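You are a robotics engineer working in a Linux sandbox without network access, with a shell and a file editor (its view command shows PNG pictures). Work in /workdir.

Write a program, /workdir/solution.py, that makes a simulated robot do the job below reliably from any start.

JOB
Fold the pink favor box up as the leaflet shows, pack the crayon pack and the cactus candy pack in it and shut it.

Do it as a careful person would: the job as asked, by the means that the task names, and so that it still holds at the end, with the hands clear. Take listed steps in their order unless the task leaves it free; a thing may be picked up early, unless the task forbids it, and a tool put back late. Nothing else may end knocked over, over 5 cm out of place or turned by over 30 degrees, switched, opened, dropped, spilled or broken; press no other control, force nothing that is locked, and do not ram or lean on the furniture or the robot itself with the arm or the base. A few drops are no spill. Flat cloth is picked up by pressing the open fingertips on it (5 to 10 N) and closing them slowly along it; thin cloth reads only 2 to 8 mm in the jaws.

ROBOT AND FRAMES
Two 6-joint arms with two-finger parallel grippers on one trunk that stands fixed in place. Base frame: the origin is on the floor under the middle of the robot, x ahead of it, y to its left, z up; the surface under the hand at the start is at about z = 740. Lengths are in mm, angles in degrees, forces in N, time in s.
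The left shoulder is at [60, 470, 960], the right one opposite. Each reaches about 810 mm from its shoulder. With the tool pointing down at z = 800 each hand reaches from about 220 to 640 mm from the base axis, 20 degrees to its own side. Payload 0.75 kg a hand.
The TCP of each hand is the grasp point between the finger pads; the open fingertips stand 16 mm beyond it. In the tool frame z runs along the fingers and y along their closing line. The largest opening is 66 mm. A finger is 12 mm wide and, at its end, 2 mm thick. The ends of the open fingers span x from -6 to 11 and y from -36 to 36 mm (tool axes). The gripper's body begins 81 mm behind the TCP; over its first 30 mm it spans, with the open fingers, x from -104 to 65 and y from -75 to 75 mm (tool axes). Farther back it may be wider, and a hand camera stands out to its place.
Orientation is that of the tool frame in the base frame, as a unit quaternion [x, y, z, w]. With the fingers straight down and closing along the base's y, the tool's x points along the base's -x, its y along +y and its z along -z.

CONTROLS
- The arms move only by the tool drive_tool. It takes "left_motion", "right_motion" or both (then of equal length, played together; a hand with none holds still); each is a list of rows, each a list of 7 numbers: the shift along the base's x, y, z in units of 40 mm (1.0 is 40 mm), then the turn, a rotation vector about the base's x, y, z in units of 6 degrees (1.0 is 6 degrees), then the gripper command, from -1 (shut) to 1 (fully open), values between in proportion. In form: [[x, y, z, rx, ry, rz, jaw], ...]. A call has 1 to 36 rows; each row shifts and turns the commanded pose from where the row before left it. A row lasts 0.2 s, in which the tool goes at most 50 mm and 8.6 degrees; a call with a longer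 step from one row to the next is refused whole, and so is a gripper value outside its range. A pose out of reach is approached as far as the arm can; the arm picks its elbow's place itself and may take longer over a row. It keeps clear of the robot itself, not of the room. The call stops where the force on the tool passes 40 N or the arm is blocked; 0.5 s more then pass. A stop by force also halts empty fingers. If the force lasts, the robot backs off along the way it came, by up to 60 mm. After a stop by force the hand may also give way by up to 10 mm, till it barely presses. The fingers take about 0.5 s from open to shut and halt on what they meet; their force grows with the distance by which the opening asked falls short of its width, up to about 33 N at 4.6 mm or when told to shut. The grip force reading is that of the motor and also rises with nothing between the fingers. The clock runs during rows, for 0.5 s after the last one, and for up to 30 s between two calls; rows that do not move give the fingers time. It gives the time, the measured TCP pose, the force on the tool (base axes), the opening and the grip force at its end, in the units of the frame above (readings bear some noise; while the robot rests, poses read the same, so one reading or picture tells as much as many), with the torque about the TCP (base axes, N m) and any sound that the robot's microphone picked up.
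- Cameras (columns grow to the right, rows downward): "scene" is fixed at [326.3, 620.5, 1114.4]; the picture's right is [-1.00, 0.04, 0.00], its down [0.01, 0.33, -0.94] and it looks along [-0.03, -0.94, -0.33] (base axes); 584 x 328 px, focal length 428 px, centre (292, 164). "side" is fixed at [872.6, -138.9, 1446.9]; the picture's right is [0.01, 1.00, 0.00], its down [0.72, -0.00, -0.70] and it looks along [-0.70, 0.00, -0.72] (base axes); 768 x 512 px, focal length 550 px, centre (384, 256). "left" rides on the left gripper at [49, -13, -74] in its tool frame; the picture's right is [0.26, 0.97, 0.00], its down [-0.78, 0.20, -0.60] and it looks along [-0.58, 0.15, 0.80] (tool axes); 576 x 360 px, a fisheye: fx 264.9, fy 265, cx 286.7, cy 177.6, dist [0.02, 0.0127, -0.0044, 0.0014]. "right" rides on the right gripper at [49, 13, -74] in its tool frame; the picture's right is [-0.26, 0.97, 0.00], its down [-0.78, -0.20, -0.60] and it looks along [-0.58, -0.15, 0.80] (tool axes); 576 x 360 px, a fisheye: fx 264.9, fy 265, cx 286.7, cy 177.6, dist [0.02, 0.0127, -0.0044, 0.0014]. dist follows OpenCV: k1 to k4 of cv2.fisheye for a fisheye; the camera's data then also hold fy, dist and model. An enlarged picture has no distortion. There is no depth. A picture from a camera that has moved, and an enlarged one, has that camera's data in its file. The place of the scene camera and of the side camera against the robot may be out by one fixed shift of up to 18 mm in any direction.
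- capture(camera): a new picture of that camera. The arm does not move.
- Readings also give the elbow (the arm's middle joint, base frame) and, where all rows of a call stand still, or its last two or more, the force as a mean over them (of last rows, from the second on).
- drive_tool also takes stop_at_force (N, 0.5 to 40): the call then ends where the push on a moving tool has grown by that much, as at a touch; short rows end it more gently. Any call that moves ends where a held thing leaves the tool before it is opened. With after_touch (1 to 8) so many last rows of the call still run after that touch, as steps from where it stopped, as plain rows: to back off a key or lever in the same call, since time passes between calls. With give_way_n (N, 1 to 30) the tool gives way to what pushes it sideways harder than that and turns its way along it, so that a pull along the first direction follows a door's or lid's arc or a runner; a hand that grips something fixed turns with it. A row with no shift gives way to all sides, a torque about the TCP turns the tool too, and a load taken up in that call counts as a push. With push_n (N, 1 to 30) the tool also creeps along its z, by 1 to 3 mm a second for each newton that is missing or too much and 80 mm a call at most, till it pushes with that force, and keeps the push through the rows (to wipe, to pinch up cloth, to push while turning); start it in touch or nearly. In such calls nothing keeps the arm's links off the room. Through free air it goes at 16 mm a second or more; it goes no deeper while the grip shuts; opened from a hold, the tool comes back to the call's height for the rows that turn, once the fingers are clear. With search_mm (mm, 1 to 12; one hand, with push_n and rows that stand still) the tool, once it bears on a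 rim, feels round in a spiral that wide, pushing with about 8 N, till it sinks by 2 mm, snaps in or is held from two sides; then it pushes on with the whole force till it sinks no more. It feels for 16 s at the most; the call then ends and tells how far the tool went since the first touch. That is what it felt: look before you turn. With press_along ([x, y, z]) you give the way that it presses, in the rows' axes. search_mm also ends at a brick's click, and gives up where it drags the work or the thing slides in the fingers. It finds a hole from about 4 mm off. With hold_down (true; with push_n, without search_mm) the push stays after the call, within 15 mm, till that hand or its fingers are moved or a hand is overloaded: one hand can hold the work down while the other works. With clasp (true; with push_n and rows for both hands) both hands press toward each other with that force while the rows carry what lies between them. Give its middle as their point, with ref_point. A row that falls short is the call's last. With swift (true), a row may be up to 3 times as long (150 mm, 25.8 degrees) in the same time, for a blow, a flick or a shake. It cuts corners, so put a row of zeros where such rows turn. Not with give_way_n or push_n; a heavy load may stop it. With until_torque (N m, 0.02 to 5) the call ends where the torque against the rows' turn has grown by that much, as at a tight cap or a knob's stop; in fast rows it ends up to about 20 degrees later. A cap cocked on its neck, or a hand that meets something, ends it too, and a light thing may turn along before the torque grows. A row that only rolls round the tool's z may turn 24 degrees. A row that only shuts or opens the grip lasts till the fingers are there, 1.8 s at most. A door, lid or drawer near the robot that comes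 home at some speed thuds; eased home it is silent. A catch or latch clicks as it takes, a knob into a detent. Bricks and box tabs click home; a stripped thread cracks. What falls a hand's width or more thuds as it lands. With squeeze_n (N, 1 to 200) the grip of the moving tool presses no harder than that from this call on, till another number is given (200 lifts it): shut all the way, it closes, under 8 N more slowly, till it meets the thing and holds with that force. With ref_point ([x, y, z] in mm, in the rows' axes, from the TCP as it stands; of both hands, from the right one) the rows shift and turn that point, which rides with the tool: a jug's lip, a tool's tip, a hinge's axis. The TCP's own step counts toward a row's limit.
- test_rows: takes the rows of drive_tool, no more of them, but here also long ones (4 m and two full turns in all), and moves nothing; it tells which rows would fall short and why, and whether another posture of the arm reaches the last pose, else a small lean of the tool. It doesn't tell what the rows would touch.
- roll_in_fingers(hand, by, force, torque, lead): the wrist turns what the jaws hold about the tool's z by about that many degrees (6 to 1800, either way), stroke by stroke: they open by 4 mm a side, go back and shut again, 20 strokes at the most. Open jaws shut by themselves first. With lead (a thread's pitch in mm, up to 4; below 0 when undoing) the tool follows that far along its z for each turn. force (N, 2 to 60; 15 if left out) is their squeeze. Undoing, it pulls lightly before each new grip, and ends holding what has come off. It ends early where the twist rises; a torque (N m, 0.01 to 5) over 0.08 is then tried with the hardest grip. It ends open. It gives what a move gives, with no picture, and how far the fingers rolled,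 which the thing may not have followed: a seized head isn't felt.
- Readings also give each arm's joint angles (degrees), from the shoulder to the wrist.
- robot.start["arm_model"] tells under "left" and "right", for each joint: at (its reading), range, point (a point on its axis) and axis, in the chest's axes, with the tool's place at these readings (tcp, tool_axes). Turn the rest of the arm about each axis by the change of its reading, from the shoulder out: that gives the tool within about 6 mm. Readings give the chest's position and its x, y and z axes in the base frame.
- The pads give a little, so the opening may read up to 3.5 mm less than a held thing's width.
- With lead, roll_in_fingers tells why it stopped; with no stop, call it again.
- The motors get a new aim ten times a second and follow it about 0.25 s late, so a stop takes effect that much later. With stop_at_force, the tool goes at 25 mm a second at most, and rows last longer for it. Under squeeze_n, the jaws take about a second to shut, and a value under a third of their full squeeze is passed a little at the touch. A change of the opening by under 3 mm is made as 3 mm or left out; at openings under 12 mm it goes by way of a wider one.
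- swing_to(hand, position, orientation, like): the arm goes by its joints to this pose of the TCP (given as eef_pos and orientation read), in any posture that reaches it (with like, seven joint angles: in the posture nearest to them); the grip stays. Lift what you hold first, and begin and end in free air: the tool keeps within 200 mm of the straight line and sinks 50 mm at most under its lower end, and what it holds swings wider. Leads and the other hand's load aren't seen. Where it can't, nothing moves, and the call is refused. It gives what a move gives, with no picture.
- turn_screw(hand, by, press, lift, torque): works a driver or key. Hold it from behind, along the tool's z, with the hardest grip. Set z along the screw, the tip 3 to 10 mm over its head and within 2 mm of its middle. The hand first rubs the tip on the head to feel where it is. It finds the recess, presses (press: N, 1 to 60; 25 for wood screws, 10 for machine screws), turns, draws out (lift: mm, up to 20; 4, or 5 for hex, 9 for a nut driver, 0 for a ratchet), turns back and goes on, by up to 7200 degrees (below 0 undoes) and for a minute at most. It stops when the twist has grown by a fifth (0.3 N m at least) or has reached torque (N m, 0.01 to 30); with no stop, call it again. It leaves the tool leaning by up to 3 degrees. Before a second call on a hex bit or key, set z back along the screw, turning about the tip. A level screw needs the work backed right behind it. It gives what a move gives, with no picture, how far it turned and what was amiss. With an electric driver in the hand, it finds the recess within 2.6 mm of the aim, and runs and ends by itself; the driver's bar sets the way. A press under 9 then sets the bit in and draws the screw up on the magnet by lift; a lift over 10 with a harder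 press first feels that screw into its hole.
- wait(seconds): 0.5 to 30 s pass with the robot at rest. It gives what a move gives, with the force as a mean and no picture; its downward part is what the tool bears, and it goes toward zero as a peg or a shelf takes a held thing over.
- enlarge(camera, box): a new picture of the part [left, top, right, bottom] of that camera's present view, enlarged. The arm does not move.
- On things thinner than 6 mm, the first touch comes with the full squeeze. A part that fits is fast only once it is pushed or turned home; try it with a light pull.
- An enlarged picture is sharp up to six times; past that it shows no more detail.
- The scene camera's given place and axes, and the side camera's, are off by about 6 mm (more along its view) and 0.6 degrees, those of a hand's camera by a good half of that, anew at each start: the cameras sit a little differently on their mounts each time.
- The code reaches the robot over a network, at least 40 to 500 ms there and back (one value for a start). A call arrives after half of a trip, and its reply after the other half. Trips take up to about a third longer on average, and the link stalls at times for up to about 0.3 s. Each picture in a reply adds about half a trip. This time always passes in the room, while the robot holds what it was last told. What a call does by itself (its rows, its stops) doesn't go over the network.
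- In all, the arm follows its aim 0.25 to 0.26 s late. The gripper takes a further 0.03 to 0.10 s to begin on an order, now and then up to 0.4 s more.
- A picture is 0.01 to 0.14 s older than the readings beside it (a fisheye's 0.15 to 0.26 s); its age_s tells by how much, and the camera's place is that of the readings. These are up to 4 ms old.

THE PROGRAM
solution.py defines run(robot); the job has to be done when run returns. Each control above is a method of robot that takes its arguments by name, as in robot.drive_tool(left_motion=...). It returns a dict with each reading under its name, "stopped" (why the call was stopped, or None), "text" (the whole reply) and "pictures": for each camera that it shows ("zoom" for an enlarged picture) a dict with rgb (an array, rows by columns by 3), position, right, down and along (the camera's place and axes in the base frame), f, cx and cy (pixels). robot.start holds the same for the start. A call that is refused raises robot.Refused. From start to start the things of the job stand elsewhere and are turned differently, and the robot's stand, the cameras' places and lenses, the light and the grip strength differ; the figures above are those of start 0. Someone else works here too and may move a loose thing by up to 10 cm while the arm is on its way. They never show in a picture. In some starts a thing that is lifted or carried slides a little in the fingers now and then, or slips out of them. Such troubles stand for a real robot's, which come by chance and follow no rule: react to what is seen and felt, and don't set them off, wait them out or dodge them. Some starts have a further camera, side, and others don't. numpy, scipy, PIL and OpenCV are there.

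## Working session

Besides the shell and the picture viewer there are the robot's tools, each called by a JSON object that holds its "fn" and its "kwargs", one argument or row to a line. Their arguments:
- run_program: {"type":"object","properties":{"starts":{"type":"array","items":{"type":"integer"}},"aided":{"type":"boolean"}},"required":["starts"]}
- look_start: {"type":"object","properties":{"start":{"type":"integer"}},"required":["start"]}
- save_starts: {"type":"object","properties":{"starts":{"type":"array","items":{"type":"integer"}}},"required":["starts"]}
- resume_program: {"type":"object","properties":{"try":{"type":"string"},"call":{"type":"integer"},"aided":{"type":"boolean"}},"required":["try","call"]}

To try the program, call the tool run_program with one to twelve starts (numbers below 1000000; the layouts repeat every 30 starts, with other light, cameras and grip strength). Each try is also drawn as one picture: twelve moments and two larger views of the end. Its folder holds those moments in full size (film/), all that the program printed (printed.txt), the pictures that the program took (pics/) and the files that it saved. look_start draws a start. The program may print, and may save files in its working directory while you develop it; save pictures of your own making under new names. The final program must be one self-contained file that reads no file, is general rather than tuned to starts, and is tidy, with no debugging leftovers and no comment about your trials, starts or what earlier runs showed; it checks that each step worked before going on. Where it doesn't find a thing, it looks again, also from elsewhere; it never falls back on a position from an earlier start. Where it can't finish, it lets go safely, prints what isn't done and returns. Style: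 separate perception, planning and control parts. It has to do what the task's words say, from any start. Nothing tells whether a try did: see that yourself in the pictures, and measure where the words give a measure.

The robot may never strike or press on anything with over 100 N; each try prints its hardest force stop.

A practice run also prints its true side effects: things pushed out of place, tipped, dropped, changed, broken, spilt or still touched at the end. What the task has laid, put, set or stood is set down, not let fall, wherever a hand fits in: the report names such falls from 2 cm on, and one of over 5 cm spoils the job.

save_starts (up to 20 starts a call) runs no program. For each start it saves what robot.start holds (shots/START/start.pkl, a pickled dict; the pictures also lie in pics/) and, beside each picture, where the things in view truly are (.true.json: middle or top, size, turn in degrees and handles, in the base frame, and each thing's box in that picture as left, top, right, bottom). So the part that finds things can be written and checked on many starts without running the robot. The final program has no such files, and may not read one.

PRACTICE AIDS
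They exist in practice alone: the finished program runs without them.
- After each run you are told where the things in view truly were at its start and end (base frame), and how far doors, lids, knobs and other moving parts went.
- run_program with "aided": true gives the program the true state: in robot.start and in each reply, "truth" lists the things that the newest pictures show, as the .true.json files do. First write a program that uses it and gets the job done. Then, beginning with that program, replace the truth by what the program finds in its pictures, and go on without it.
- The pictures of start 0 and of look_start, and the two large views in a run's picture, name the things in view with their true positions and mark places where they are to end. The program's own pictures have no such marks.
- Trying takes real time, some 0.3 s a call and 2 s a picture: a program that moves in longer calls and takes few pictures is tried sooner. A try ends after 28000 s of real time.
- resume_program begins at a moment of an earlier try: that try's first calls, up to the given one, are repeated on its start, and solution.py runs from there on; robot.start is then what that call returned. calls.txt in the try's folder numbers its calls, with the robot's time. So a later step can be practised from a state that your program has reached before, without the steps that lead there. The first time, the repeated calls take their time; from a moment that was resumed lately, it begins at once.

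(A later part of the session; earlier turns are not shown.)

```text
truly, at the end (base frame, mm): pink favor box middle [381.0, -5.0, 741.0], turned -91.0 degrees; crayon pack middle [385.0, 27.0, 752.0], turned -1.0 degrees; pink favor box inside top [385.0, -5.0, 743.0], turned -91.0 degrees; cactus candy pack middle [386.0, -36.0, 753.0], turned -1.0 degrees; pink favor box right wall top middle [380.0, -90.0, 796.0], turned to 92.9 degrees (shut 90.0, open 0.0); pink favor box left wall top middle [382.0, 80.0, 796.0], turned to 92.3 degrees (shut 90.0, open 0.0); pink favor box right outer wall middle [380.0, -94.0, 769.0], turned to 89.5 degrees (shut 90.0, open 0.0); pink favor box right front ear middle [348.0, -90.0, 768.0], turned to 89.5 degrees (shut 90.0, open 0.0); pink favor box right inner wall middle [380.0, -86.0, 769.0], turned to 86.4 degrees (shut 90.0, open 0.0); pink favor box left outer wall middle [382.0, 83.0, 769.0], turned to 89.5 degrees (shut 90.0, open 0.0); pink favor box right lid wing middle [380.0, -77.0, 775.0], turned to 103.3 degrees (shut 90.0, open 0.0); pink favor box right back ear middle [411.0, -91.0, 767.0], turned to 89.5 degrees (shut 90.0, open 0.0); pink favor box left front ear middle [350.0, 81.0, 768.0], turned to 89.5 degrees (shut 90.0, open 0.0); pink favor box left inner wall middle [382.0, 76.0, 769.0], turned to 87.0 degrees (shut 90.0, open 0.0); pink favor box left lid wing middle [382.0, 67.0, 775.0], turned to 103.3 degrees (shut 90.0, open 0.0); pink favor box left back ear middle [413.0, 80.0, 767.0], turned to 89.5 degrees (shut 90.0, open 0.0)
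truly, parts that move: pink favor box left wall top turns from 90 (shut) to 0 (open) degrees: 0 at the start, 0 to 98.4 on the way, 92.3 at the end; pink favor box left inner wall turns from 90 (shut) to 0 (open) degrees: 0 at the start, 0 to 111.3 on the way, 87 at the end; pink favor box left outer wall turns from 90 (shut) to 0 (open) degrees: -0 at the start, -0 to 90.5 on the way, 89.5 at the end; pink favor box left front ear turns from 90 (shut) to 0 (open) degrees: -0 at the start, -29 to 172 on the way, 89.5 at the end; pink favor box left back ear turns from 90 (shut) to 0 (open) degrees: 0 at the start, 0 to 172 on the way, 89.5 at the end; pink favor box front wall turns from 90 (shut) to 0 (open) degrees: 0 at the start, 0 to 147.2 on the way, 89.3 at the end; pink favor box back wall turns from 90 (shut) to 0 (open) degrees: -0 at the start, -0 to 91.4 on the way, 91.2 at the end; pink favor box left lid wing turns from 90 (shut) to 0 (open) degrees: 0 at the start, 0 to 172 on the way, 103.3 at the end

start 69: the program ran to its end; ended at 608 s after 398 calls; force stops 0; side effects: none; picture: runs/068_start69/film.png
truly, at the start (base frame, mm): pink favor box middle [350.0, -109.0, 741.0], turned -88.0 degrees; crayon pack middle [504.0, 360.0, 749.0], turned 153.0 degrees; pink favor box inside top [354.0, -109.0, 743.0], turned -88.0 degrees; cactus candy pack middle [386.0, -477.0, 750.0], turned 114.0 degrees; pink favor box left wall top middle [346.0, 38.0, 741.0], turned to 0.0 degrees (shut 90.0, open 0.0); pink favor box left outer wall middle [347.0, 7.0, 741.0], turned to -0.0 degrees (shut 90.0, open 0.0); pink favor box left inner wall middle [345.0, 68.0, 741.0], turned to 0.0 degrees (shut 90.0, open 0.0);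 pink favor box left back ear middle [429.0, 3.0, 741.0], turned to 0.0 degrees (shut 90.0, open 0.0); pink favor box left front ear middle [264.0, -2.0, 741.0], turned to -0.0 degrees (shut 90.0, open 0.0); pink favor box right outer wall middle [354.0, -225.0, 741.0], turned to -0.0 degrees (shut 90.0, open 0.0); pink favor box right wall top middle [355.0, -256.0, 741.0], turned to 0.0 degrees (shut 90.0, open 0.0); pink favor box right inner wall middle [356.0, -286.0, 741.0], turned to 0.0 degrees (shut 90.0, open 0.0); pink favor box right back ear middle [436.0, -216.0, 741.0], turned to 0.0 degrees (shut 90.0, open 0.0); pink favor box right front ear middle [271.0, -221.0, 741.0], turned to -0.0 degrees (shut 90.0, open 0.0); pink favor box back wall middle [434.0, -106.0, 741.0], turned to -0.0 degrees (shut 90.0, open 0.0); pink favor box front wall middle [267.0, -112.0, 741.0], turned to 0.0 degrees (shut 90.0, open 0.0)
truly, at the end (base frame, mm): pink favor box middle [372.0, -6.0, 741.0], turned -90.0 degrees; crayon pack middle [370.0, 27.0, 752.0], turned 180.0 degrees; pink favor box inside top [376.0, -6.0, 743.0], turned -90.0 degrees; cactus candy pack middle [374.0, -32.0, 753.0], turned 179.0 degrees; pink favor box right wall top middle [372.0, -91.0, 796.0], turned to 93.6 degrees (shut 90.0, open 0.0); pink favor box left wall top middle [372.0, 79.0, 796.0], turned to 91.5 degrees (shut 90.0, open 0.0); pink favor box right outer wall middle [372.0, -94.0, 769.0], turned to 89.5 degrees (shut 90.0, open 0.0); pink favor box right front ear middle [340.0, -91.0, 768.0], turned to 89.5 degrees (shut 90.0, open 0.0); pink favor box right inner wall middle [372.0, -87.0, 769.0], turned to 85.7 degrees (shut 90.0, open 0.0); pink favor box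 left outer wall middle [372.0, 83.0, 769.0], turned to 89.5 degrees (shut 90.0, open 0.0); pink favor box right lid wing middle [372.0, -78.0, 775.0], turned to 103.3 degrees (shut 90.0, open 0.0); pink favor box right back ear middle [403.0, -91.0, 767.0], turned to 89.5 degrees (shut 90.0, open 0.0); pink favor box left front ear middle [340.0, 79.0, 768.0], turned to 89.5 degrees (shut 90.0, open 0.0); pink favor box left inner wall middle [372.0, 76.0, 769.0], turned to 87.7 degrees (shut 90.0, open 0.0); pink favor box left back ear middle [403.0, 79.0, 767.0], turned to 89.5 degrees (shut 90.0, open 0.0); pink favor box left lid wing middle [372.0, 67.0, 775.0], turned to 103.3 degrees (shut 90.0, open 0.0)
truly, parts that move: pink favor box left wall top turns from 90 (shut) to 0 (open) degrees: 0 at the start, 0 to 98.5 on the way, 91.5 at the end; pink favor box left outer wall turns from 90 (shut) to 0 (open) degrees: -0 at the start, -0 to 90.5 on the way, 89.5 at the end; pink favor box left inner wall turns from 90 (shut) to 0 (open) degrees: 0 at the start, 0 to 111.2 on the way, 87.7 at the end; pink favor box left back ear turns from 90 (shut) to 0 (open) degrees: 0 at the start, 0 to 172 on the way, 89.5 at the end; pink favor box left front ear turns from 90 (shut) to 0 (open) degrees: -0 at the start, -29.5 to 172 on the way, 89.5 at the end; pink favor box right outer wall turns from 90 (shut) to 0 (open) degrees: -0 at the start, -0 to 90.8 on the way, 89.5 at the end; pink favor box right wall top turns from 90 (shut) to 0 (open) degrees: 0 at the start, 0 to 98.6 on the way, 93.6 at the end; pink favor box right inner wall turns from 90 (shut) to 0 (open) degrees: 0 at the start, 0 to 110.8 on the way, 85.7 at the end
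```

```bash
cd /workdir && cp -r src tmp/src068 && ls src && wc -l src/*.py && cat runs/068_start65/log.txt | cut -c1-220 | head -80; ls runs/068_start65/pics | head -60
```

```text
a_geometry.py
b_perception.py
c_control.py
d_planning.py
  198 src/a_geometry.py
  416 src/b_perception.py
  267 src/c_control.py
  756 src/d_planning.py
 1637 total
== 0 survey call 0 t=0 real=0
  LOOK2 2450/0.98 d 7,21,-2 73,-7,-4 box 0,-4,0 | box=315,-23,20 cra=329,336,749,74,0 cac=297,-321,750,70,0
#3 survey+8 l 77,168,240 e0,1,0 r -40,153,240 e-1,1,0 | 
  LOOK6 2505/0.98 d 0,-1,0 0,1,-1 box -1,-3,0 | 
#7 survey+8 l 57,119,111 e-2,4,1 r -21,104,111 e-2,2,1 | 
  LOOK10 2284/0.98 d -2,0,0 0,-2,0 box -2,-3,0 | 
#11 survey+8 l 77,166,91 e-2,1,1 r -41,155,89 e-3,1,-1 | 
  LOOK14 2167/0.98 d 1,-3,1 2,-1,1 box 0,-1,0 | 
#15 survey+8 l 62,127,90 e0,0,0 r -27,117,91 e0,-1,1 | 
  LOOK18 2579/0.97 d 0,-1,2 1,0,1 box 1,-2,0 | 
#19 survey+8 l 64,141,119 e-1,3,-1 r -31,125,120 e-1,0,0 | 
  LOOK22 2634/0.98 d 0,1,0 0,0,0 box 1,-3,0 | 
== 1 make_room call 22 t=28 real=40
#23 pick+27 l 144,344,110 e-2,-1,3 | 
#26 pick+27 l 139,336,36 e0,-1,-1 | 
#28 pick+32 l 136,332,6 e-1,0,-1 w45.5 | 
#29 make_room+10 l 310,326,20 e-3,2,-2 w45.5 | cra=494,389,763,29,1
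#30 make_room+12 l 313,324,6 e1,0,0 | cra=501,388,749,29,0
#31 make_room+13 l 76,176,114 e-2,2,-1 | 
#32 pick+27 r -130,286,111 e1,-2,4 | 
#35 pick+27 r -127,278,37 e-1,-1,0 | 
#37 pick+27 r -139,293,108 e-2,1,1 | 
#39 search+4 r -25,315,239 e-1,0,-1 | 
#41 pick+27 r -131,291,108 e0,1,1 | 
#43 search+4 r -26,316,238 e-2,1,-2 | 
#45 pick+27 r -131,291,109 e1,1,2 | 
#47 search+4 r -26,315,239 e-2,0,-1 | 
#49 pick+27 r -133,290,107 e-1,0,0 | 
#51 search+4 r -27,316,238 e-2,1,-2 | 
#53 pick+27 r -130,290,108 e1,0,1 | 
#56 pick+27 r -128,279,37 e-1,-1,0 | 
#58 pick+27 r -141,294,105 e-3,1,-2 | 
#60 search+4 r -27,316,239 e-2,1,-1 | 
#62 pick+27 r -130,290,108 e1,0,1 | 
#64 pick+27 r -126,281,38 e2,0,1 | 
#66 pick+27 r -141,294,104 e-3,1,-3 | 
  SETBACK the candy pack could not be made out
#68 withdraw+8 l 76,175,120 e-1,1,5 | 
#69 withdraw+9 l 78,175,115 e0,1,0 | 
#70 withdraw+8 r -137,295,108 e0,1,1 | 
#71 withdraw+9 r -52,184,114 e-1,0,-1 | 
  LOOK74 2586/0.98 d -1,-1,0 2,0,0 box 1,-3,0 F=1~1(0) B=-0~1(-0) L=-0~1(-0) T=0~1(-0) lfe=0~1(-0) lbe=0~1(0) lo=0~1(-0) lw=1~1(0) rfe=-1~1(-0) rbe=-1~1(0) ro=-0~1(-0) rw=-1~1(0) | 
== 1 make_room call 74 t=135 real=153
#75 search+4 r -26,316,239 e-2,1,-1 | 
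#77 pick+27 r -129,289,108 e1,0,1 | 
#79 pick+27 r -124,280,38 e0,0,1 | 
#81 pick+27 r -138,294,105 e-3,1,-2 | 
#83 search+4 r -26,316,239 e-2,1,-1 | 
#85 pick+27 r -130,289,107 e0,0,0 | 
#87 pick+27 r -125,281,39 e0,0,2 | 
#89 pick+27 r -137,294,106 e-2,2,-1 | 
#91 search+4 r -26,315,239 e-3,0,-1 | 
#93 pick+27 r -129,289,107 e1,0,0 | 
#95 pick+27 r -125,281,38 e0,1,1 | 
#97 pick+27 r -137,293,105 e-2,0,-2 | 
#99 search+4 r -25,317,239 e-1,2,-1 | 
#101 pick+27 r -130,289,107 e0,0,0 | 
#103 search+4 r -26,316,239 e-2,2,-1 | 
#105 pick+27 r -130,288,107 e0,-1,0 | 
#107 pick+27 r -124,281,37 e1,0,0 | 
  SETBACK the candy pack could not be made out
#109 withdraw+8 l 76,174,110 e-1,0,-5 | 
#110 withdraw+9 l 77,175,114 e0,1,-1 | 
#111 withdraw+8 r -126,279,37 e-1,-1,0 | 
#112 withdraw+9 r -51,185,114 e0,1,-1 | 
  LOOK115 2767/0.98 d 0,0,0 0,0,0 box 1,-2,0 F=1~1(0) B=-0~1(-0) L=0~1(-0) T=0~1(-0) lfe=0~1(-0) lbe=0~1(0) lo=0~1(-0) lw=1~1(0) rfe=-1~1(-0) rbe=-1~1(0) ro=-0~1(-0) rw=-1~1(0) | 
== 1 make_room call 115 t=214 real=233
#116 pick+27 r -134,292,107 e1,-1,0 | 
#118 search+4 r -26,317,239 e-2,1,-1 | 
#120 pick+27 r -129,289,108 e1,-1,1 | 
#122 pick+27 r -123,280,38 e1,0,1 | 
#124 pick+27 r -136,294,105 e-2,1,-2 | 
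#126 search+4 r -26,316,238 e-2,1,-2 | 
#128 pick+27 r -129,289,108 e1,0,1 | 
#130 pick+27 r -125,280,38 e-1,0,1 | 
#132 pick+27 r -137,294,106 e-2,1,-1 | 
#134 search+4 r -26,316,239 e-2,0,-1 | 
#136 pick+27 r -129,289,108 e2,0,1 | 
#138 pick+27 r -125,281,36 e-1,1,-1 | 
#140 pick+27 r -136,293,105 e-1,1,-2 | 
000_left.json
000_left.png
000_right.json
000_right.png
000_scene.json
000_scene.png
000_side.json
000_side.png
001_left.json
001_left.png
002_right.json
002_right.png
004_left.json
004_left.png
005_right.json
005_right.png
006_zoom.json
006_zoom.png
009_left.json
009_left.png
010_right.json
010_right.png
012_zoom.json
012_zoom.png
015_left.json
015_left.png
016_right.json
016_right.png
017_zoom.json
017_zoom.png
020_left.json
020_left.png
021_right.json
021_right.png
022_zoom.json
022_zoom.png
025_left.json
025_left.png
026_right.json
026_right.png
027_zoom.json
027_zoom.png
030_left.json
030_left.png
033_left.json
033_left.png
042_right.json
042_right.png
045_right.json
045_right.png
048_right.json
048_right.png
051_right.json
051_right.png
054_right.json
054_right.png
057_right.json
057_right.png
060_right.json
060_right.png
```

```bash
cd /workdir && cat src/a_geometry.py src/b_perception.py
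```

```text
"""Fold the pink favor box, pack the crayons and the candy in it and shut it.

Parts: geometry (arms and box), perception (pictures to poses), control (poses to
rows) and planning (the steps of the job). Units: mm, degrees, N, s.
"""
import re
from contextlib import suppress
from itertools import product

import cv2
import numpy as np
from scipy.ndimage import map_coordinates
from scipy.spatial import cKDTree
from scipy.spatial.transform import Rotation

# =============================================================================
# Geometry
# =============================================================================

SIDE = {"left": 1, "right": -1}
OTHER = {"left": "right", "right": "left"}
TABLE = 740.0
UP = np.array([0.0, 0.0, 1.0])

UPPER_ARM = np.array([60.0, 0.0, 300.0])
FOREARM = 300.0
TIP = 16.0  # from the TCP to the fingertips
HAND = 199.7 + TIP  # from the wrist to the fingertips
JOINT_LOW = np.array([-175, -104, 18, -175, -105, -175])
JOINT_HIGH = np.array([175, 70, 178, 175, 126, 175])
OPEN = 66.0


def cos(angle):
    return np.cos(np.radians(angle))


def sin(angle):
    return np.sin(np.radians(angle))


def unit(vectors):
    return vectors / (np.linalg.norm(vectors, axis=-1, keepdims=True) + 1e-12)


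def rot_y(angle):
    c, s = cos(angle), sin(angle)
    return np.array([[c, 0, s], [0, 1, 0], [-s, 0, c]])


def rot_z(angle):
    c, s = cos(angle), sin(angle)
    return np.array([[c, -s, 0], [s, c, 0], [0, 0, 1]])


def rotation(vector):
    return Rotation.from_rotvec(vector, degrees=True).as_matrix()


def rotation_vector(matrix):
    return Rotation.from_matrix(matrix).as_rotvec(degrees=True)


def attitude(hand, out=0, back=0, turn=0, pitch=0):
    """Axes of a hand that points down, with its body leaning out to its side and away from the robot.

    At turn 0 the jaws close across and the camera is on the robot's side, at turn 90 it is outside.
    """
    s = SIDE[hand]
    return rot_y(pitch) @ rotation([-s * out, back, 0]) @ rot_z(-s * turn) @ np.diag([-1.0, 1.0, -1.0])


def shoulder(hand):
    return np.array([60.0, 470.0 * SIDE[hand], 960.0])


def arm_chain(hand, joints):
    """Fingertip position, tool axes, joint axes and joint places at these joint angles."""
    s = -SIDE[hand]
    base = rot_z(s * joints[0])
    upper = base @ rot_y(joints[1])
    fore = upper @ rot_y(joints[2])
    roll = fore @ rot_z(s * joints[3])
    pitch = roll @ rot_y(joints[4])
    tool = pitch @ rot_z(s * joints[5])
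    root = shoulder(hand)
    elbow = root + upper @ UPPER_ARM
    wrist = elbow + fore[:, 2] * FOREARM
    axes = np.array([s * UP, base[:, 1], base[:, 1], s * fore[:, 2], roll[:, 1], s * tool[:, 2]])
    return wrist + tool[:, 2] * HAND, tool, axes, np.array([root, root, elbow, wrist, wrist, wrist])


def arm_joints(hand, tip, tool, like=None):
    """Joint angles for a fingertip pose: nearest to `like`, or else with the wrist bent down."""
    s = -SIDE[hand]
    wrist = tip - tool[:, 2] * HAND - shoulder(hand)
    reach, upper = np.linalg.norm(wrist), np.linalg.norm(UPPER_ARM)
    kink = np.degrees(np.arctan2(UPPER_ARM[0], UPPER_ARM[2]))
    at_shoulder, at_elbow = np.degrees(np.arccos(np.clip([
        (upper ** 2 + reach ** 2 - FOREARM ** 2) / (2 * upper * reach),
        (reach ** 2 - upper ** 2 - FOREARM ** 2) / (2 * upper * FOREARM)], -1, 1)))
    heading = np.degrees(np.arctan2(wrist[1], wrist[0]))
    lift = np.degrees(np.arctan2(np.hypot(*wrist[:2]), wrist[2])) - at_shoulder - kink
    bend = at_elbow + kink
    m = (rot_z(heading) @ rot_y(lift + bend)).T @ tool
    options = [np.r_[s * heading, lift, bend, np.degrees([
        s * np.arctan2(f * m[1, 2], f * m[0, 2]),
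        f * np.arccos(np.clip(m[2, 2], -1, 1)),
        s * np.arctan2(f * m[2, 1], -f * m[2, 0])])] for f in (1, -1)]
    return options[0] if like is None else min(options, key=lambda q: np.abs(q - like).sum())


def gravity_torque(hand, joints):
    """Rough torque (N m) that the arm's weight puts on each joint."""
    _, tool, axes, places = arm_chain(hand, joints)
    torque = np.zeros(6)
    for mass, centre, n in ((0.8, (places[1] + 2 * places[2]) / 3, 2),
                            (0.7, (places[2] + places[3]) / 2, 3),
                            (0.8, places[3] + 85 * tool[:, 2], 5)):
        lever = (centre - places[:n]) / 1000
        torque[:n] += 9.81 * mass * (axes[:n, 1] * lever[:, 0] - axes[:n, 0] * lever[:, 1])
    return torque


# Outermost points of a gripper, in tool axes from the fingertips, and the upper front edge of the robot's base.
HULL = np.array([(x, s * y, z) for s in (1, -1) for x, y, z in (
    (8, 35, 0), (-24, 58, -58), (24, 58, -58), (-35, 75, -100), (29, 75, -100),
    (64, 24, -95), (-104, 26, -106), (-117, 26, -130), (-37, 38, -245))])
BASE_X, BASE_Z = 150.0, 833.0


def room(hand, tip, tool, stand):
    """Least margin (about mm) of a pose to the arm's limits, the robot's base and the leaflet's stand."""
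    joints, hull = arm_joints(hand, tip, tool), tip + HULL @ tool.T
    margins = [594 - np.linalg.norm(tip - HAND * tool[:, 2] - shoulder(hand)),
               3 * np.minimum(joints - JOINT_LOW, JOINT_HIGH - joints).min() - 24,
               3 * joints[4] - 45,
               np.linalg.norm(np.maximum(hull[:, ::2] - (BASE_X, BASE_Z), 0), axis=1).min() - 40]
    for x, y, z in hull:
        margins.append(stand[np.abs(stand[:, 1] - y) < 25, 0].min(initial=np.inf) + 0.3 * (z - TABLE) - x - 12)
    return min(margins)


# The box frame has its origin under the floor's middle, u toward the lid and v to the left.
HALF_CARD = 1.4
FLOOR_U, FLOOR_V, WALL = 56.5, 88.3, 55.0


def cut_blank():
    """Panel name -> parent, hinge place and heading in the parent, outline (along, across)."""
    def mirrored(half):
        return half + [(a, -b) for a, b in half[::-1]]

    ear = [(0, 2.5), (48.2, 2.5), (52, 6.5), (52, 36.1), (27, 50.3), (0, 51.9)]
    wing = [(0, 1.4), (8.1, 3), (15.2, 6.6), (23.6, 13.7), (30.8, 21.9), (38.2, 33.2),
            (46, 46.7), (46, 85.1), (0, 102)]
    inner = [(0, 53.3), (52.4, 50.7), (52.4, 41), (55.4, 38.5), (55.4, 20.8), (52.4, 17.8)]
    front = [(0, 85), (54.2, 85), (54.2, 10.5), (49, 9.1), (45.2, 5.3), (43.8, 0.1)]
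    tuck = [(0, 72.2), (26, 72.2), (33.2, 71), (40.8, 65.8), (45.4, 58.7), (46.9, 51)]
    panels = {
        "floor": (None, (0, 0), 0, mirrored([(-FLOOR_U, FLOOR_V), (FLOOR_U, FLOOR_V)])),
        "front": ("floor", (-FLOOR_U, 0), 180, mirrored(front)),
        "back": ("floor", (FLOOR_U, 0), 0, mirrored([(0, 85), (55.1, 85)])),
        "lid": ("back", (55.1, 0), 0, mirrored([(0, 77.3), (109.4, 77.3)])),
        "tuck": ("lid", (109.4, 0), 0, mirrored(tuck))}
    for side, s in SIDE.items():
        panels.update({
            f"{side} front ear": ("front", (0, -85 * s), -90 * s, [(a, s * b) for a, b in ear]),
            f"{side} back ear": ("back", (0, 85 * s), 90 * s, [(a, -s * b) for a, b in ear]),
            f"{side} outer": ("floor", (0, FLOOR_V * s), 90 * s, mirrored([(0, 57.6), (WALL, 57.6)])),
            f"{side} top": (f"{side} outer", (WALL, 0), 0, mirrored([(0, 53.6), (6.8, 53.3)])),
            f"{side} inner": (f"{side} top", (6.8, 0), 0, mirrored(inner)),
            f"{side} wing": ("lid", (0, 76.6 * s), 90 * s, [(a, -s * b) for a, b in wing])})
    return panels


PANELS = cut_blank()
HINGES = list(PANELS)[1:]


def panel_frames(angles, origin=np.zeros(3), axes=np.eye(3)):
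    """Origin and axes (along, across, inward normal) of each panel at these fold angles."""
    frames = {"floor": (origin + HALF_CARD * axes[:, 2], axes)}
    for name in HINGES:
        parent, place, heading, _ = PANELS[name]
        point, turn = frames[parent]
        frames[name] = (point + turn[:, :2] @ place, turn @ rot_z(heading) @ rot_y(-angles.get(name, 0)))
    return frames


def outer_face(name, along, across, angles, gap=0.0):
    """Point (box frame) that lies `gap` off the outer face of a panel."""
    point, axes = panel_frames(angles)[name]
    return point + axes @ [along, across, -HALF_CARD - gap]


# Pack name -> the hand on its side, length, width, height.
PACKS = {"crayon pack": ("left", 92.0, 46.0, 18.0), "candy pack": ("right", 80.0, 50.0, 20.0)}


# =============================================================================
# Perception
# =============================================================================

GOOD_FIT = 0.6  # share of the seen outline that the model has to explain


def grow(mask, size):
    return cv2.dilate(mask.astype(np.uint8), np.ones((size, size), np.uint8)) > 0


def shrink(mask, size):
    return cv2.erode(mask.astype(np.uint8), np.ones((size, size), np.uint8)) > 0


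class Picture:
    """One picture, its colour classes and the box's outline against the table."""

    def __init__(self, camera, data, posture=None):
        self.camera, self.data, self.posture = camera, data, posture
        self.position = np.array(data["position"], float)
        u, _, v = np.linalg.svd(np.array([data["right"], data["down"], data["along"]]).T)
        self.axes = u @ v
        self.focal = np.array([data["f"], data.get("fy", data["f"])], float)
        self.centre = np.array([data["cx"], data["cy"]]) - 0.5
        self.rgb = cv2.GaussianBlur(np.asarray(data["rgb"], np.float32), (0, 0), 0.8) + 4
        red, green, blue = self.rgb.transpose(2, 0, 1)
        warm, cool = np.log(red / green), np.log(blue / green)
        self.table = shrink((warm < -0.22) & (cool > -0.2) & (green - red > 16), 2)
        self.card = shrink(((warm > 0.1) & (cool > -0.08) & (red - green > 18) & (red > 75))
                           | ((red > 250) & (warm > 0.04) & (cool > 0)), 2)
        self.paper = shrink((np.abs(warm) < 0.1) & (np.abs(cool) < 0.15) & (green > 110), 3)
        self.packs = {"crayon pack": (warm > -0.05) & (warm < 0.4) & (cool < -0.4) & (green - blue > 45),
                      "candy pack": (warm < -0.3) & (cool < -0.22) & (green - blue > 16)}
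        self.edge_rays, self.edge_normals = self._outline(red - green)
        self.spacing = max(red.shape) // 70
        grid = np.zeros(red.shape, bool)
        grid[::self.spacing, ::self.spacing] = True
        rows, columns = np.nonzero(grid & (self.table | self.card))
        self.grid_rays, self.grid_card = self.rays(np.c_[columns, rows]), self.card[rows, columns]

    def _lens(self, angle):
        return 1 + sum(k * angle ** (2 * i + 2) for i, k in enumerate(self.data["dist"]))

    def rays(self, pixels):
        """Unit rays in the camera's axes."""
        plane = (pixels - self.centre) / self.focal
        if self.data.get("model") != "fisheye":
            return unit(np.c_[plane, np.ones(len(plane))])
        angle = radius = np.linalg.norm(plane, axis=1)
        for _ in range(5):
            angle = radius / self._lens(angle)
        return np.c_[unit(plane) * np.sin(angle)[:, None], np.cos(angle)]

    def pixels(self, rays):
        if self.data.get("model") != "fisheye":
            return self.centre + self.focal * rays[:, :2] / rays[:, 2:]
        angle = np.arccos(unit(rays)[:, 2:])
        return self.centre + self.focal * unit(rays[:, :2]) * angle * self._lens(angle)

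    def _outline(self, redness):
        """Rays of the border between card and table, with normals that point to the table."""
        slope = np.dstack([cv2.Sobel(redness, -1, 1, 0), cv2.Sobel(redness, -1, 0, 1)]) / 8
        steep = np.linalg.norm(slope, axis=2)
        rows, columns = np.nonzero(grow(self.card, 9) & grow(self.table, 9) & (steep > 4))
        points, out = np.c_[columns, rows], -unit(slope[rows, columns])

        def beside(image, step):
            return map_coordinates(image.astype(np.float32), (points + step * out).T[::-1], order=1)

        before, here, after = beside(steep, -1), steep[rows, columns], beside(steep, 1)
        keep = (here >= before) & (here > after) & (beside(self.table, 3.5) > 0.5) & (beside(self.card, -4) > 0.5)
        points = (points + out * ((before - after) / (2 * (before + after - 2 * here) - 1e-9))[:, None])[keep]
        rays = self.rays(points)
        return rays, unit(self.rays(points + out[keep]) - rays)

    def fingertip_shift(self, corners):
        """Pixels by which a dark fingertip lies off its expected corners (four at the tip, four behind)."""
        pixels = self.pixels(corners)
        hull = cv2.convexHull(pixels.astype(np.float32), returnPoints=False)[:, 0]
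        shifts = np.mgrid[-28:28.1:0.5, -28:28.1:0.5].reshape(2, -1).T
        bright, score = self.rgb.max(axis=2), []
        for i, j in zip(hull, np.roll(hull, -1)):
            if min(i, j) < 4:
                edge = pixels[j] - pixels[i]
                out = unit(np.array([edge[1], -edge[0]]))
                out *= np.sign(out @ (pixels[i] - pixels.mean(axis=0)))
                for point in np.linspace(pixels[i], pixels[j], int(np.linalg.norm(edge) / 4) + 2)[1:-1]:
                    inside, outside = (map_coordinates(bright, (point + shifts + step * out).T[::-1], order=1)
                                       for step in (-1.5, 1.5))
                    score.append(np.sqrt(np.maximum(outside - inside, 0)))
        score = np.mean(score, axis=0)
        return shifts[score.argmax()] if score.max() > 5 else None


class Blank:
    """The panels as stencils for ray tests and as points along their edges."""

    MARGIN, CELLS = 120, 480

    def __init__(self):
        self.stencils, self.points, self.outward, self.hinges = {}, {}, {}, {}
        for name, (parent, _, _, outline) in PANELS.items():
            corners = np.array(outline, float)
            self.stencils[name] = cv2.fillPoly(np.zeros((self.CELLS, self.CELLS), np.uint8),
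                                               [np.int32((corners + self.MARGIN) * 2)], 1) > 0
            winding = np.sign(cv2.contourArea(corners.astype(np.float32), True))
            points, outward = [], []
            for a, b in zip(corners, np.roll(corners, -1, axis=0)):
                n = int(np.linalg.norm(b - a) / 3) + 1
                points += [a + (b - a) * (i + 0.5) / n for i in range(n)]
                outward += [winding * unit(np.array([b[1] - a[1], a[0] - b[0]]))] * n
            self.points[name], self.outward[name] = np.array(points), np.array(outward)
            self.hinges[name] = self.hinges.get(parent, False) | (np.array(HINGES) == name)

    def hits(self, frames, eye, rays):
        """Which rays meet a panel."""
        hit = np.zeros(len(rays), bool)
        for name, (origin, axes) in frames.items():
            start, along = (eye - origin) @ axes, rays @ axes
            depth = -start[2] / (along[:, 2] + 1e-9)
            place = start[:2] + along[:, :2] * depth[:, None]
            cell = np.clip((place + self.MARGIN) * 2, 0, self.CELLS - 1).astype(int)
            hit |= (depth > 0) & self.stencils[name][cell[:, 1], cell[:, 0]]
        return hit

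    def silhouette(self, frames, eye):
        """Points of the outline as seen from `eye`, their outward normals and the hinges that move them."""
        points, normals, hinges = [], [], []
        for name, (origin, axes) in frames.items():
            point, out = origin + self.points[name] @ axes[:, :2].T, self.outward[name] @ axes[:, :2].T
            normal = unit(np.cross(point - eye, np.cross(axes[:, 2], out)))
            for way in (normal, -normal):
                keep = (way * out).sum(axis=1) > -0.05
                points.append((point + HALF_CARD * np.sign(way @ axes[:, 2:]) * axes[:, 2])[keep])
                normals.append(way[keep])
                hinges.append(np.tile(self.hinges[name], (keep.sum(), 1)))
        points, normals, hinges = map(np.concatenate, (points, normals, hinges))
        free = ~(self.hits(frames, eye, points + normals - eye) | self.hits(frames, eye, points + 4 * normals - eye))
        return points[free], normals[free], hinges[free]


class Tracker:
    """A Kalman filter over the box's pose and folds and the errors of the arms and cameras."""

    POSE, FOLDS, SCENE = slice(0, 6), slice(6, 22), slice(82, 88)
    JOINTS = {"left": slice(22, 46), "right": slice(52, 76)}  # offset, sag, slack and drift of each joint
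    MOUNT = {"left": slice(46, 52), "right": slice(76, 82)}
    DRIFT = np.array([0.1, 0.1, 0.1, 0.2, 0.2, 0.2])
    RESTING = np.array([0.3, 0.15, 0.15])  # spread of the floor's height and tilts on the table

    def __init__(self):
        self.blank = Blank()
        arm = [1, 1.5, 2, 3, 3, 3] + [0, 0.15, 0.4, 1, 1, 0] + [0.25] * 6 + [*self.DRIFT] + [3] * 3 + [0.4] * 3
        self.state = np.r_[330.0, np.zeros(87)]
        self.covariance = np.diag(np.r_[20, 20, self.RESTING, 5, [0.1] * 16, arm, arm, [7] * 3, [0.6] * 3] ** 2)
        self.seen_at = {}

    # ---- what is known

    def box(self, state=None):
        """Origin and axes of the box, with its small height and tilt."""
        x, y, z, roll, pitch, yaw = (self.state if state is None else state)[self.POSE]
        return np.array([x, y, TABLE + z]), rotation([roll, pitch, 0]) @ rot_z(yaw)

    def place(self):
        """x, y and yaw of the box."""
        return self.state[[0, 1, 5]]

    def frames(self, state):
        return panel_frames(dict(zip(HINGES, state[self.FOLDS])), *self.box(state))

    def fold(self, name):
        return self.state[self.FOLDS][HINGES.index(name)]

    def folds(self):
        return dict(zip(HINGES, self.state[self.FOLDS]))

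    def spread(self, name):
        return np.sqrt(np.diag(self.covariance)[self.FOLDS][HINGES.index(name)])

    @staticmethod
    def _joint_terms(hand, joints, heading):
        return np.hstack([np.eye(6), np.diag(gravity_torque(hand, joints)), np.diag(heading), np.eye(6)])

    def joint_error(self, hand, joints, heading):
        """True minus read joint angles; `heading` is the way each joint last moved."""
        return self._joint_terms(hand, joints, heading) @ self.state[self.JOINTS[hand]]

    def camera(self, picture, state=None):
        """True place and axes of a picture's camera, and its twist per unit of each state."""
        state = self.state if state is None else state
        twists, degree = np.zeros((len(state), 6)), np.radians(1)
        if picture.posture is None:
            error = state[self.SCENE]
            eye, axes = picture.position + error[:3], rotation(error[3:]) @ picture.axes
            own, frame = self.SCENE, np.eye(3)
        else:
            hand, (joints, heading) = picture.camera, picture.posture
            terms, own = self._joint_terms(hand, joints, heading), self.MOUNT[hand]
            read_tip, read_tool = arm_chain(hand, joints)[:2]
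            tip, frame, joint_axes, places = arm_chain(hand, joints + terms @ state[self.JOINTS[hand]])
            eye = tip + frame @ ((picture.position - read_tip) @ read_tool + state[own][:3])
            axes = frame @ rotation(state[own][3:]) @ read_tool.T @ picture.axes
            twists[self.JOINTS[hand]] = degree * terms.T @ np.c_[joint_axes, np.cross(places, joint_axes)]
        twists[own] = np.block([[np.zeros((3, 3)), frame.T], [degree * frame.T, degree * np.cross(eye, frame.T)]])
        return eye, axes, twists

    def on_plane(self, picture, pixels, height):
        """Where the rays of these pixels meet the level `height` above the table."""
        eye, axes, _ = self.camera(picture)
        rays = picture.rays(pixels) @ axes.T
        return (eye + rays * ((TABLE + height - eye[2]) / np.minimum(rays[:, 2:], -0.02)))[:, :2]

    # ---- what is expected

    def _reset(self, index, value, spread):
        self.covariance[index], self.covariance[:, index] = 0, 0
        self.state[index], self.covariance[index, index] = value, np.square(spread)

    def expect(self, folds, spread=12.0):
        for name, angle in folds.items():
            self._reset(self.FOLDS.start + HINGES.index(name), angle, spread)

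    def expect_place(self, x, y, yaw):
        self._reset([0, 1, 5], [x, y, yaw], [12, 12, 5])

    def _age(self, pictures, slide):
        self.covariance[[0, 1, 5], [0, 1, 5]] += np.square([slide, slide, slide / 3])
        if slide:
            self._reset([2, 3, 4], 0, self.RESTING * min(slide, 4))
            self.covariance[self.FOLDS, self.FOLDS] += np.diag(np.where(self.state[self.FOLDS] > 4, 1.0, 0.01))
        for picture in pictures:
            if picture.posture is not None:
                hand, joints = picture.camera, picture.posture[0]
                kept = np.exp(-np.abs(joints - self.seen_at.get(hand, joints)).max() / 30 - 0.1)
                drift = np.arange(self.JOINTS[hand].stop - 6, self.JOINTS[hand].stop)
                self.state[drift] *= kept
                self.covariance[drift] *= kept
                self.covariance[:, drift] *= kept
                self.covariance[drift, drift] += (1 - kept ** 2) * self.DRIFT ** 2
                self.seen_at[hand] = joints

    # ---- what is seen

    def sight_fingers(self, picture):
        """Correct a hand camera's mount by where its open fingertips appear."""
        hand = picture.camera
        tip, tool = arm_chain(hand, picture.posture[0])[:2]
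        found = 0
        for s in (1, -1):
            corners = np.array([(x, s * (OPEN / 2 + y), z) for z, xs, ys in
                                ((0, (-2, 8), (0, 2)), (-16, (-8.1, 12.4), (2.2, 8.4))) for x in xs for y in ys])
            corners = (tip + corners @ tool.T - picture.position) @ picture.axes
            shift = picture.fingertip_shift(corners)
            if shift is not None:
                point, axes = corners[:4].mean(axis=0, keepdims=True), tool.T @ picture.axes
                moves = np.r_[axes, np.radians(np.cross(axes, point))]
                design = np.zeros((2, len(self.state)))
                design[:, self.MOUNT[hand]] = (picture.pixels(point - moves) - picture.pixels(point)).T
                cross = self.covariance @ design.T
                gain = cross @ np.linalg.inv(design @ cross + 0.8 ** 2 * np.eye(2))
                self.state += gain @ (shift - design @ self.state)
                self.covariance -= gain @ cross.T
                found += 1
        return found == 2

    def find_blank(self, pictures):
        """Search the whole table for the flat blank."""
        views, best = self._views(pictures), []
        for x in range(220, 480, 60):
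            for y in range(-240, 241, 60):
                for yaw in range(-60, 61, 30):
                    trial = self.state.copy()
                    trial[[0, 1, 5]] = x, y, yaw
                    best.append((self._mismatch(views, trial), x, y, yaw))
        self._reset([0, 1, 5], min(best)[1:], [40, 40, 15])

    def _views(self, pictures):
        views = []
        for picture in pictures:
            eye, axes, _ = self.camera(picture)
            distance = np.clip(np.linalg.norm(eye - self.box()[0]), 150, 900)
            views.append((eye, picture.grid_rays @ axes.T, picture.grid_card,
                          (picture.spacing * distance / picture.focal[0]) ** 2))
        return views

    def _mismatch(self, views, state):
        """Area in which card is seen where the model has none, or table where it has."""
        frames = self.frames(state)
        return sum(area * np.count_nonzero(self.blank.hits(frames, eye, rays) != card)
                   for eye, rays, card, area in views)

    def _search(self, pictures):
        """Coarse search by area over the box's place and its uncertain folds."""
        views, spread = self._views(pictures), np.sqrt(np.diag(self.covariance))
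        steps = {0: 8, 1: 8, 5: 3}
        steps.update({i: 10 for i in range(self.FOLDS.start, self.FOLDS.stop) if spread[i] > 7})

        def cost(state):
            surprise = np.log1p(((state - self.state) / (spread + 3))[:self.FOLDS.stop] ** 2).sum()
            return self._mismatch(views, state) + 150 * surprise

        state, lowest = self.state.copy(), cost(self.state)
        for _ in range(6):
            before = lowest
            for index, step in steps.items():
                values = state[index] + step * np.array([-8, -4, -2, -1, 1, 2, 4, 8])
                if index >= self.FOLDS.start:
                    values = np.arange(-90 if "front ear" in HINGES[index - self.FOLDS.start] else 0, 171, step)
                for value in values:
                    trial = state.copy()
                    trial[index] = value
                    price = cost(trial)
                    if price < lowest:
                        state, lowest = trial, price
            if lowest > before - 300:
                break
        return state

    def _match(self, picture, state):
        """Distances (mm) of the seen outline from the model's, their derivatives, and each one's length."""
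        eye, axes, twists = self.camera(picture, state)
        frames = self.frames(state)
        points, normals, hinges = self.blank.silhouette(frames, eye)
        rays = picture.edge_rays @ axes.T
        ranges = np.linalg.norm(points - eye, axis=1)
        weight = 25 / np.median(ranges)
        near = cKDTree(np.c_[unit(points - eye), weight * normals]).query(
            np.c_[rays, weight * picture.edge_normals @ axes.T])[1]
        points, normals, hinges, ranges = points[near], normals[near], hinges[near], ranges[near]
        origin, degree = self.box(state)[0], np.radians(1)
        twists = -twists
        twists[:3, 3:] = np.eye(3)
        twists[3:6] = degree * np.c_[np.eye(3), np.cross(origin, np.eye(3))]
        twists[self.FOLDS] = [-degree * np.r_[frames[n][1][:, 1], np.cross(frames[n][0], frames[n][1][:, 1])]
                              for n in HINGES]
        design = np.c_[np.cross(points, normals), normals] @ twists.T
        design[:, self.FOLDS] *= hinges
        gaps = eye + rays * ranges[:, None] - points
        errors = (gaps * normals).sum(axis=1)
        apart = np.maximum(np.abs(errors), np.linalg.norm(gaps, axis=1) - 2)
        aligned = (normals * (picture.edge_normals @ axes.T)).sum(axis=1) > 0.7
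        return errors, apart, design, ranges / picture.focal[0] * aligned

    def update(self, pictures, slide=5.0):
        """Fit the model to pictures taken after the box may have slid by about `slide`.

        Returns the length of outline that fits and its share of the outline seen near the box.
        """
        pictures = [p for p in pictures if len(p.edge_rays) > 20]
        self._age(pictures, slide)
        if not pictures:
            return 0.0, 0.0
        state = self._search(pictures) if slide else self.state.copy()
        self.covariance += np.diag((state - self.state) ** 2)
        prior = np.linalg.inv(self.covariance + 1e-9 * np.eye(len(state)))
        for widest in (20, 12, 8, 5, 3, 2, 1, 0, 0):
            information, pull, fitting, seen = prior.copy(), prior @ (self.state - state), 0.0, 1e-6
            for picture in pictures:
                errors, apart, design, lengths = self._match(picture, state)
                noise = 0.5 + 0.3 * lengths
                scale = 2 * noise + np.minimum(widest, np.sqrt(((design @ self.covariance) * design).sum(axis=1)))
                weights = lengths / 20 / noise ** 2 / (1 + (apart / scale) ** 2) ** 2 / (1 + widest)
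                information += design.T @ (design * weights[:, None])
                pull += design.T @ (errors * weights)
                fitting += lengths[apart < 3 * noise].sum()
                seen += lengths[apart < 70].sum()
            state = state + np.linalg.solve(information, pull)
        if fitting / seen >= GOOD_FIT:
            self.state, self.covariance = state, np.linalg.inv(information)
        return fitting, fitting / seen


def find_pack(tracker, picture, name):
    """Middle, heading and misfit (mm) of a pack that lies on the table, or None."""
    _, length, width, height = PACKS[name]
    mask = grow(shrink(shrink(grow(picture.packs[name], 5), 5), 3), 3)
    found = []
    for contour in cv2.findContours(mask.astype(np.uint8), cv2.RETR_EXTERNAL, cv2.CHAIN_APPROX_NONE)[0]:
        foot, top = (cv2.convexHull(tracker.on_plane(picture, contour[:, 0], z).astype(np.float32))
                     for z in (0, height))
        if len(foot) < 4 or not 1000 < cv2.contourArea(foot) < 20000:
            continue
        area, common = cv2.intersectConvexConvex(foot, top)
        if area > 1000:
            middle, (a, b), angle = cv2.minAreaRect(common)
            misfit = abs(max(a, b) - length) + abs(min(a, b) - width)
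            if 150 < middle[0] < 800 and abs(middle[1]) < 650 and misfit < 45:
                found.append((np.array(middle), angle + (90 if b > a else 0), misfit))
    return min(found, key=lambda pack: pack[2], default=None)


def area_in_box(tracker, picture, name):
    """How much of a pack's colour (square mm) is seen between the box's walls."""
    origin, axes = tracker.box()
    eye, view, _ = tracker.camera(picture)
    grid = np.mgrid[-52:53:2, -78:79:2, 0:1].reshape(3, -1).T + PACKS[name][3] * UP
    pixels = picture.pixels((origin + grid @ axes.T - eye) @ view)
    return 4 * np.count_nonzero(map_coordinates(picture.packs[name].astype(np.uint8), pixels.T[::-1], order=0))


def find_stand(tracker, picture):
    """Points on the table along the edges of the leaflet's stand."""
    count, labels, stats, _ = cv2.connectedComponentsWithStats(grow(picture.paper, 5).astype(np.uint8))
    large = np.isin(labels, [i for i in range(1, count) if stats[i, cv2.CC_STAT_AREA] > 1500])
    rows, columns = np.nonzero(large & picture.paper & grow(picture.table, 11))
    points = tracker.on_plane(picture, np.c_[columns, rows], 0)
    eye = tracker.camera(picture)[0]
    keep = (points[:, 0] > 450) & (points[:, 0] < 900) & (np.abs(points[:, 1]) < 450)
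    for shift in ((0, 0), (12, 0), (-12, 0), (0, 12), (0, -12)):
        keep &= ~tracker.blank.hits(tracker.frames(tracker.state), eye,
                                    np.c_[points + shift, np.full(len(points), TABLE)] - eye)
    return points[keep]
```

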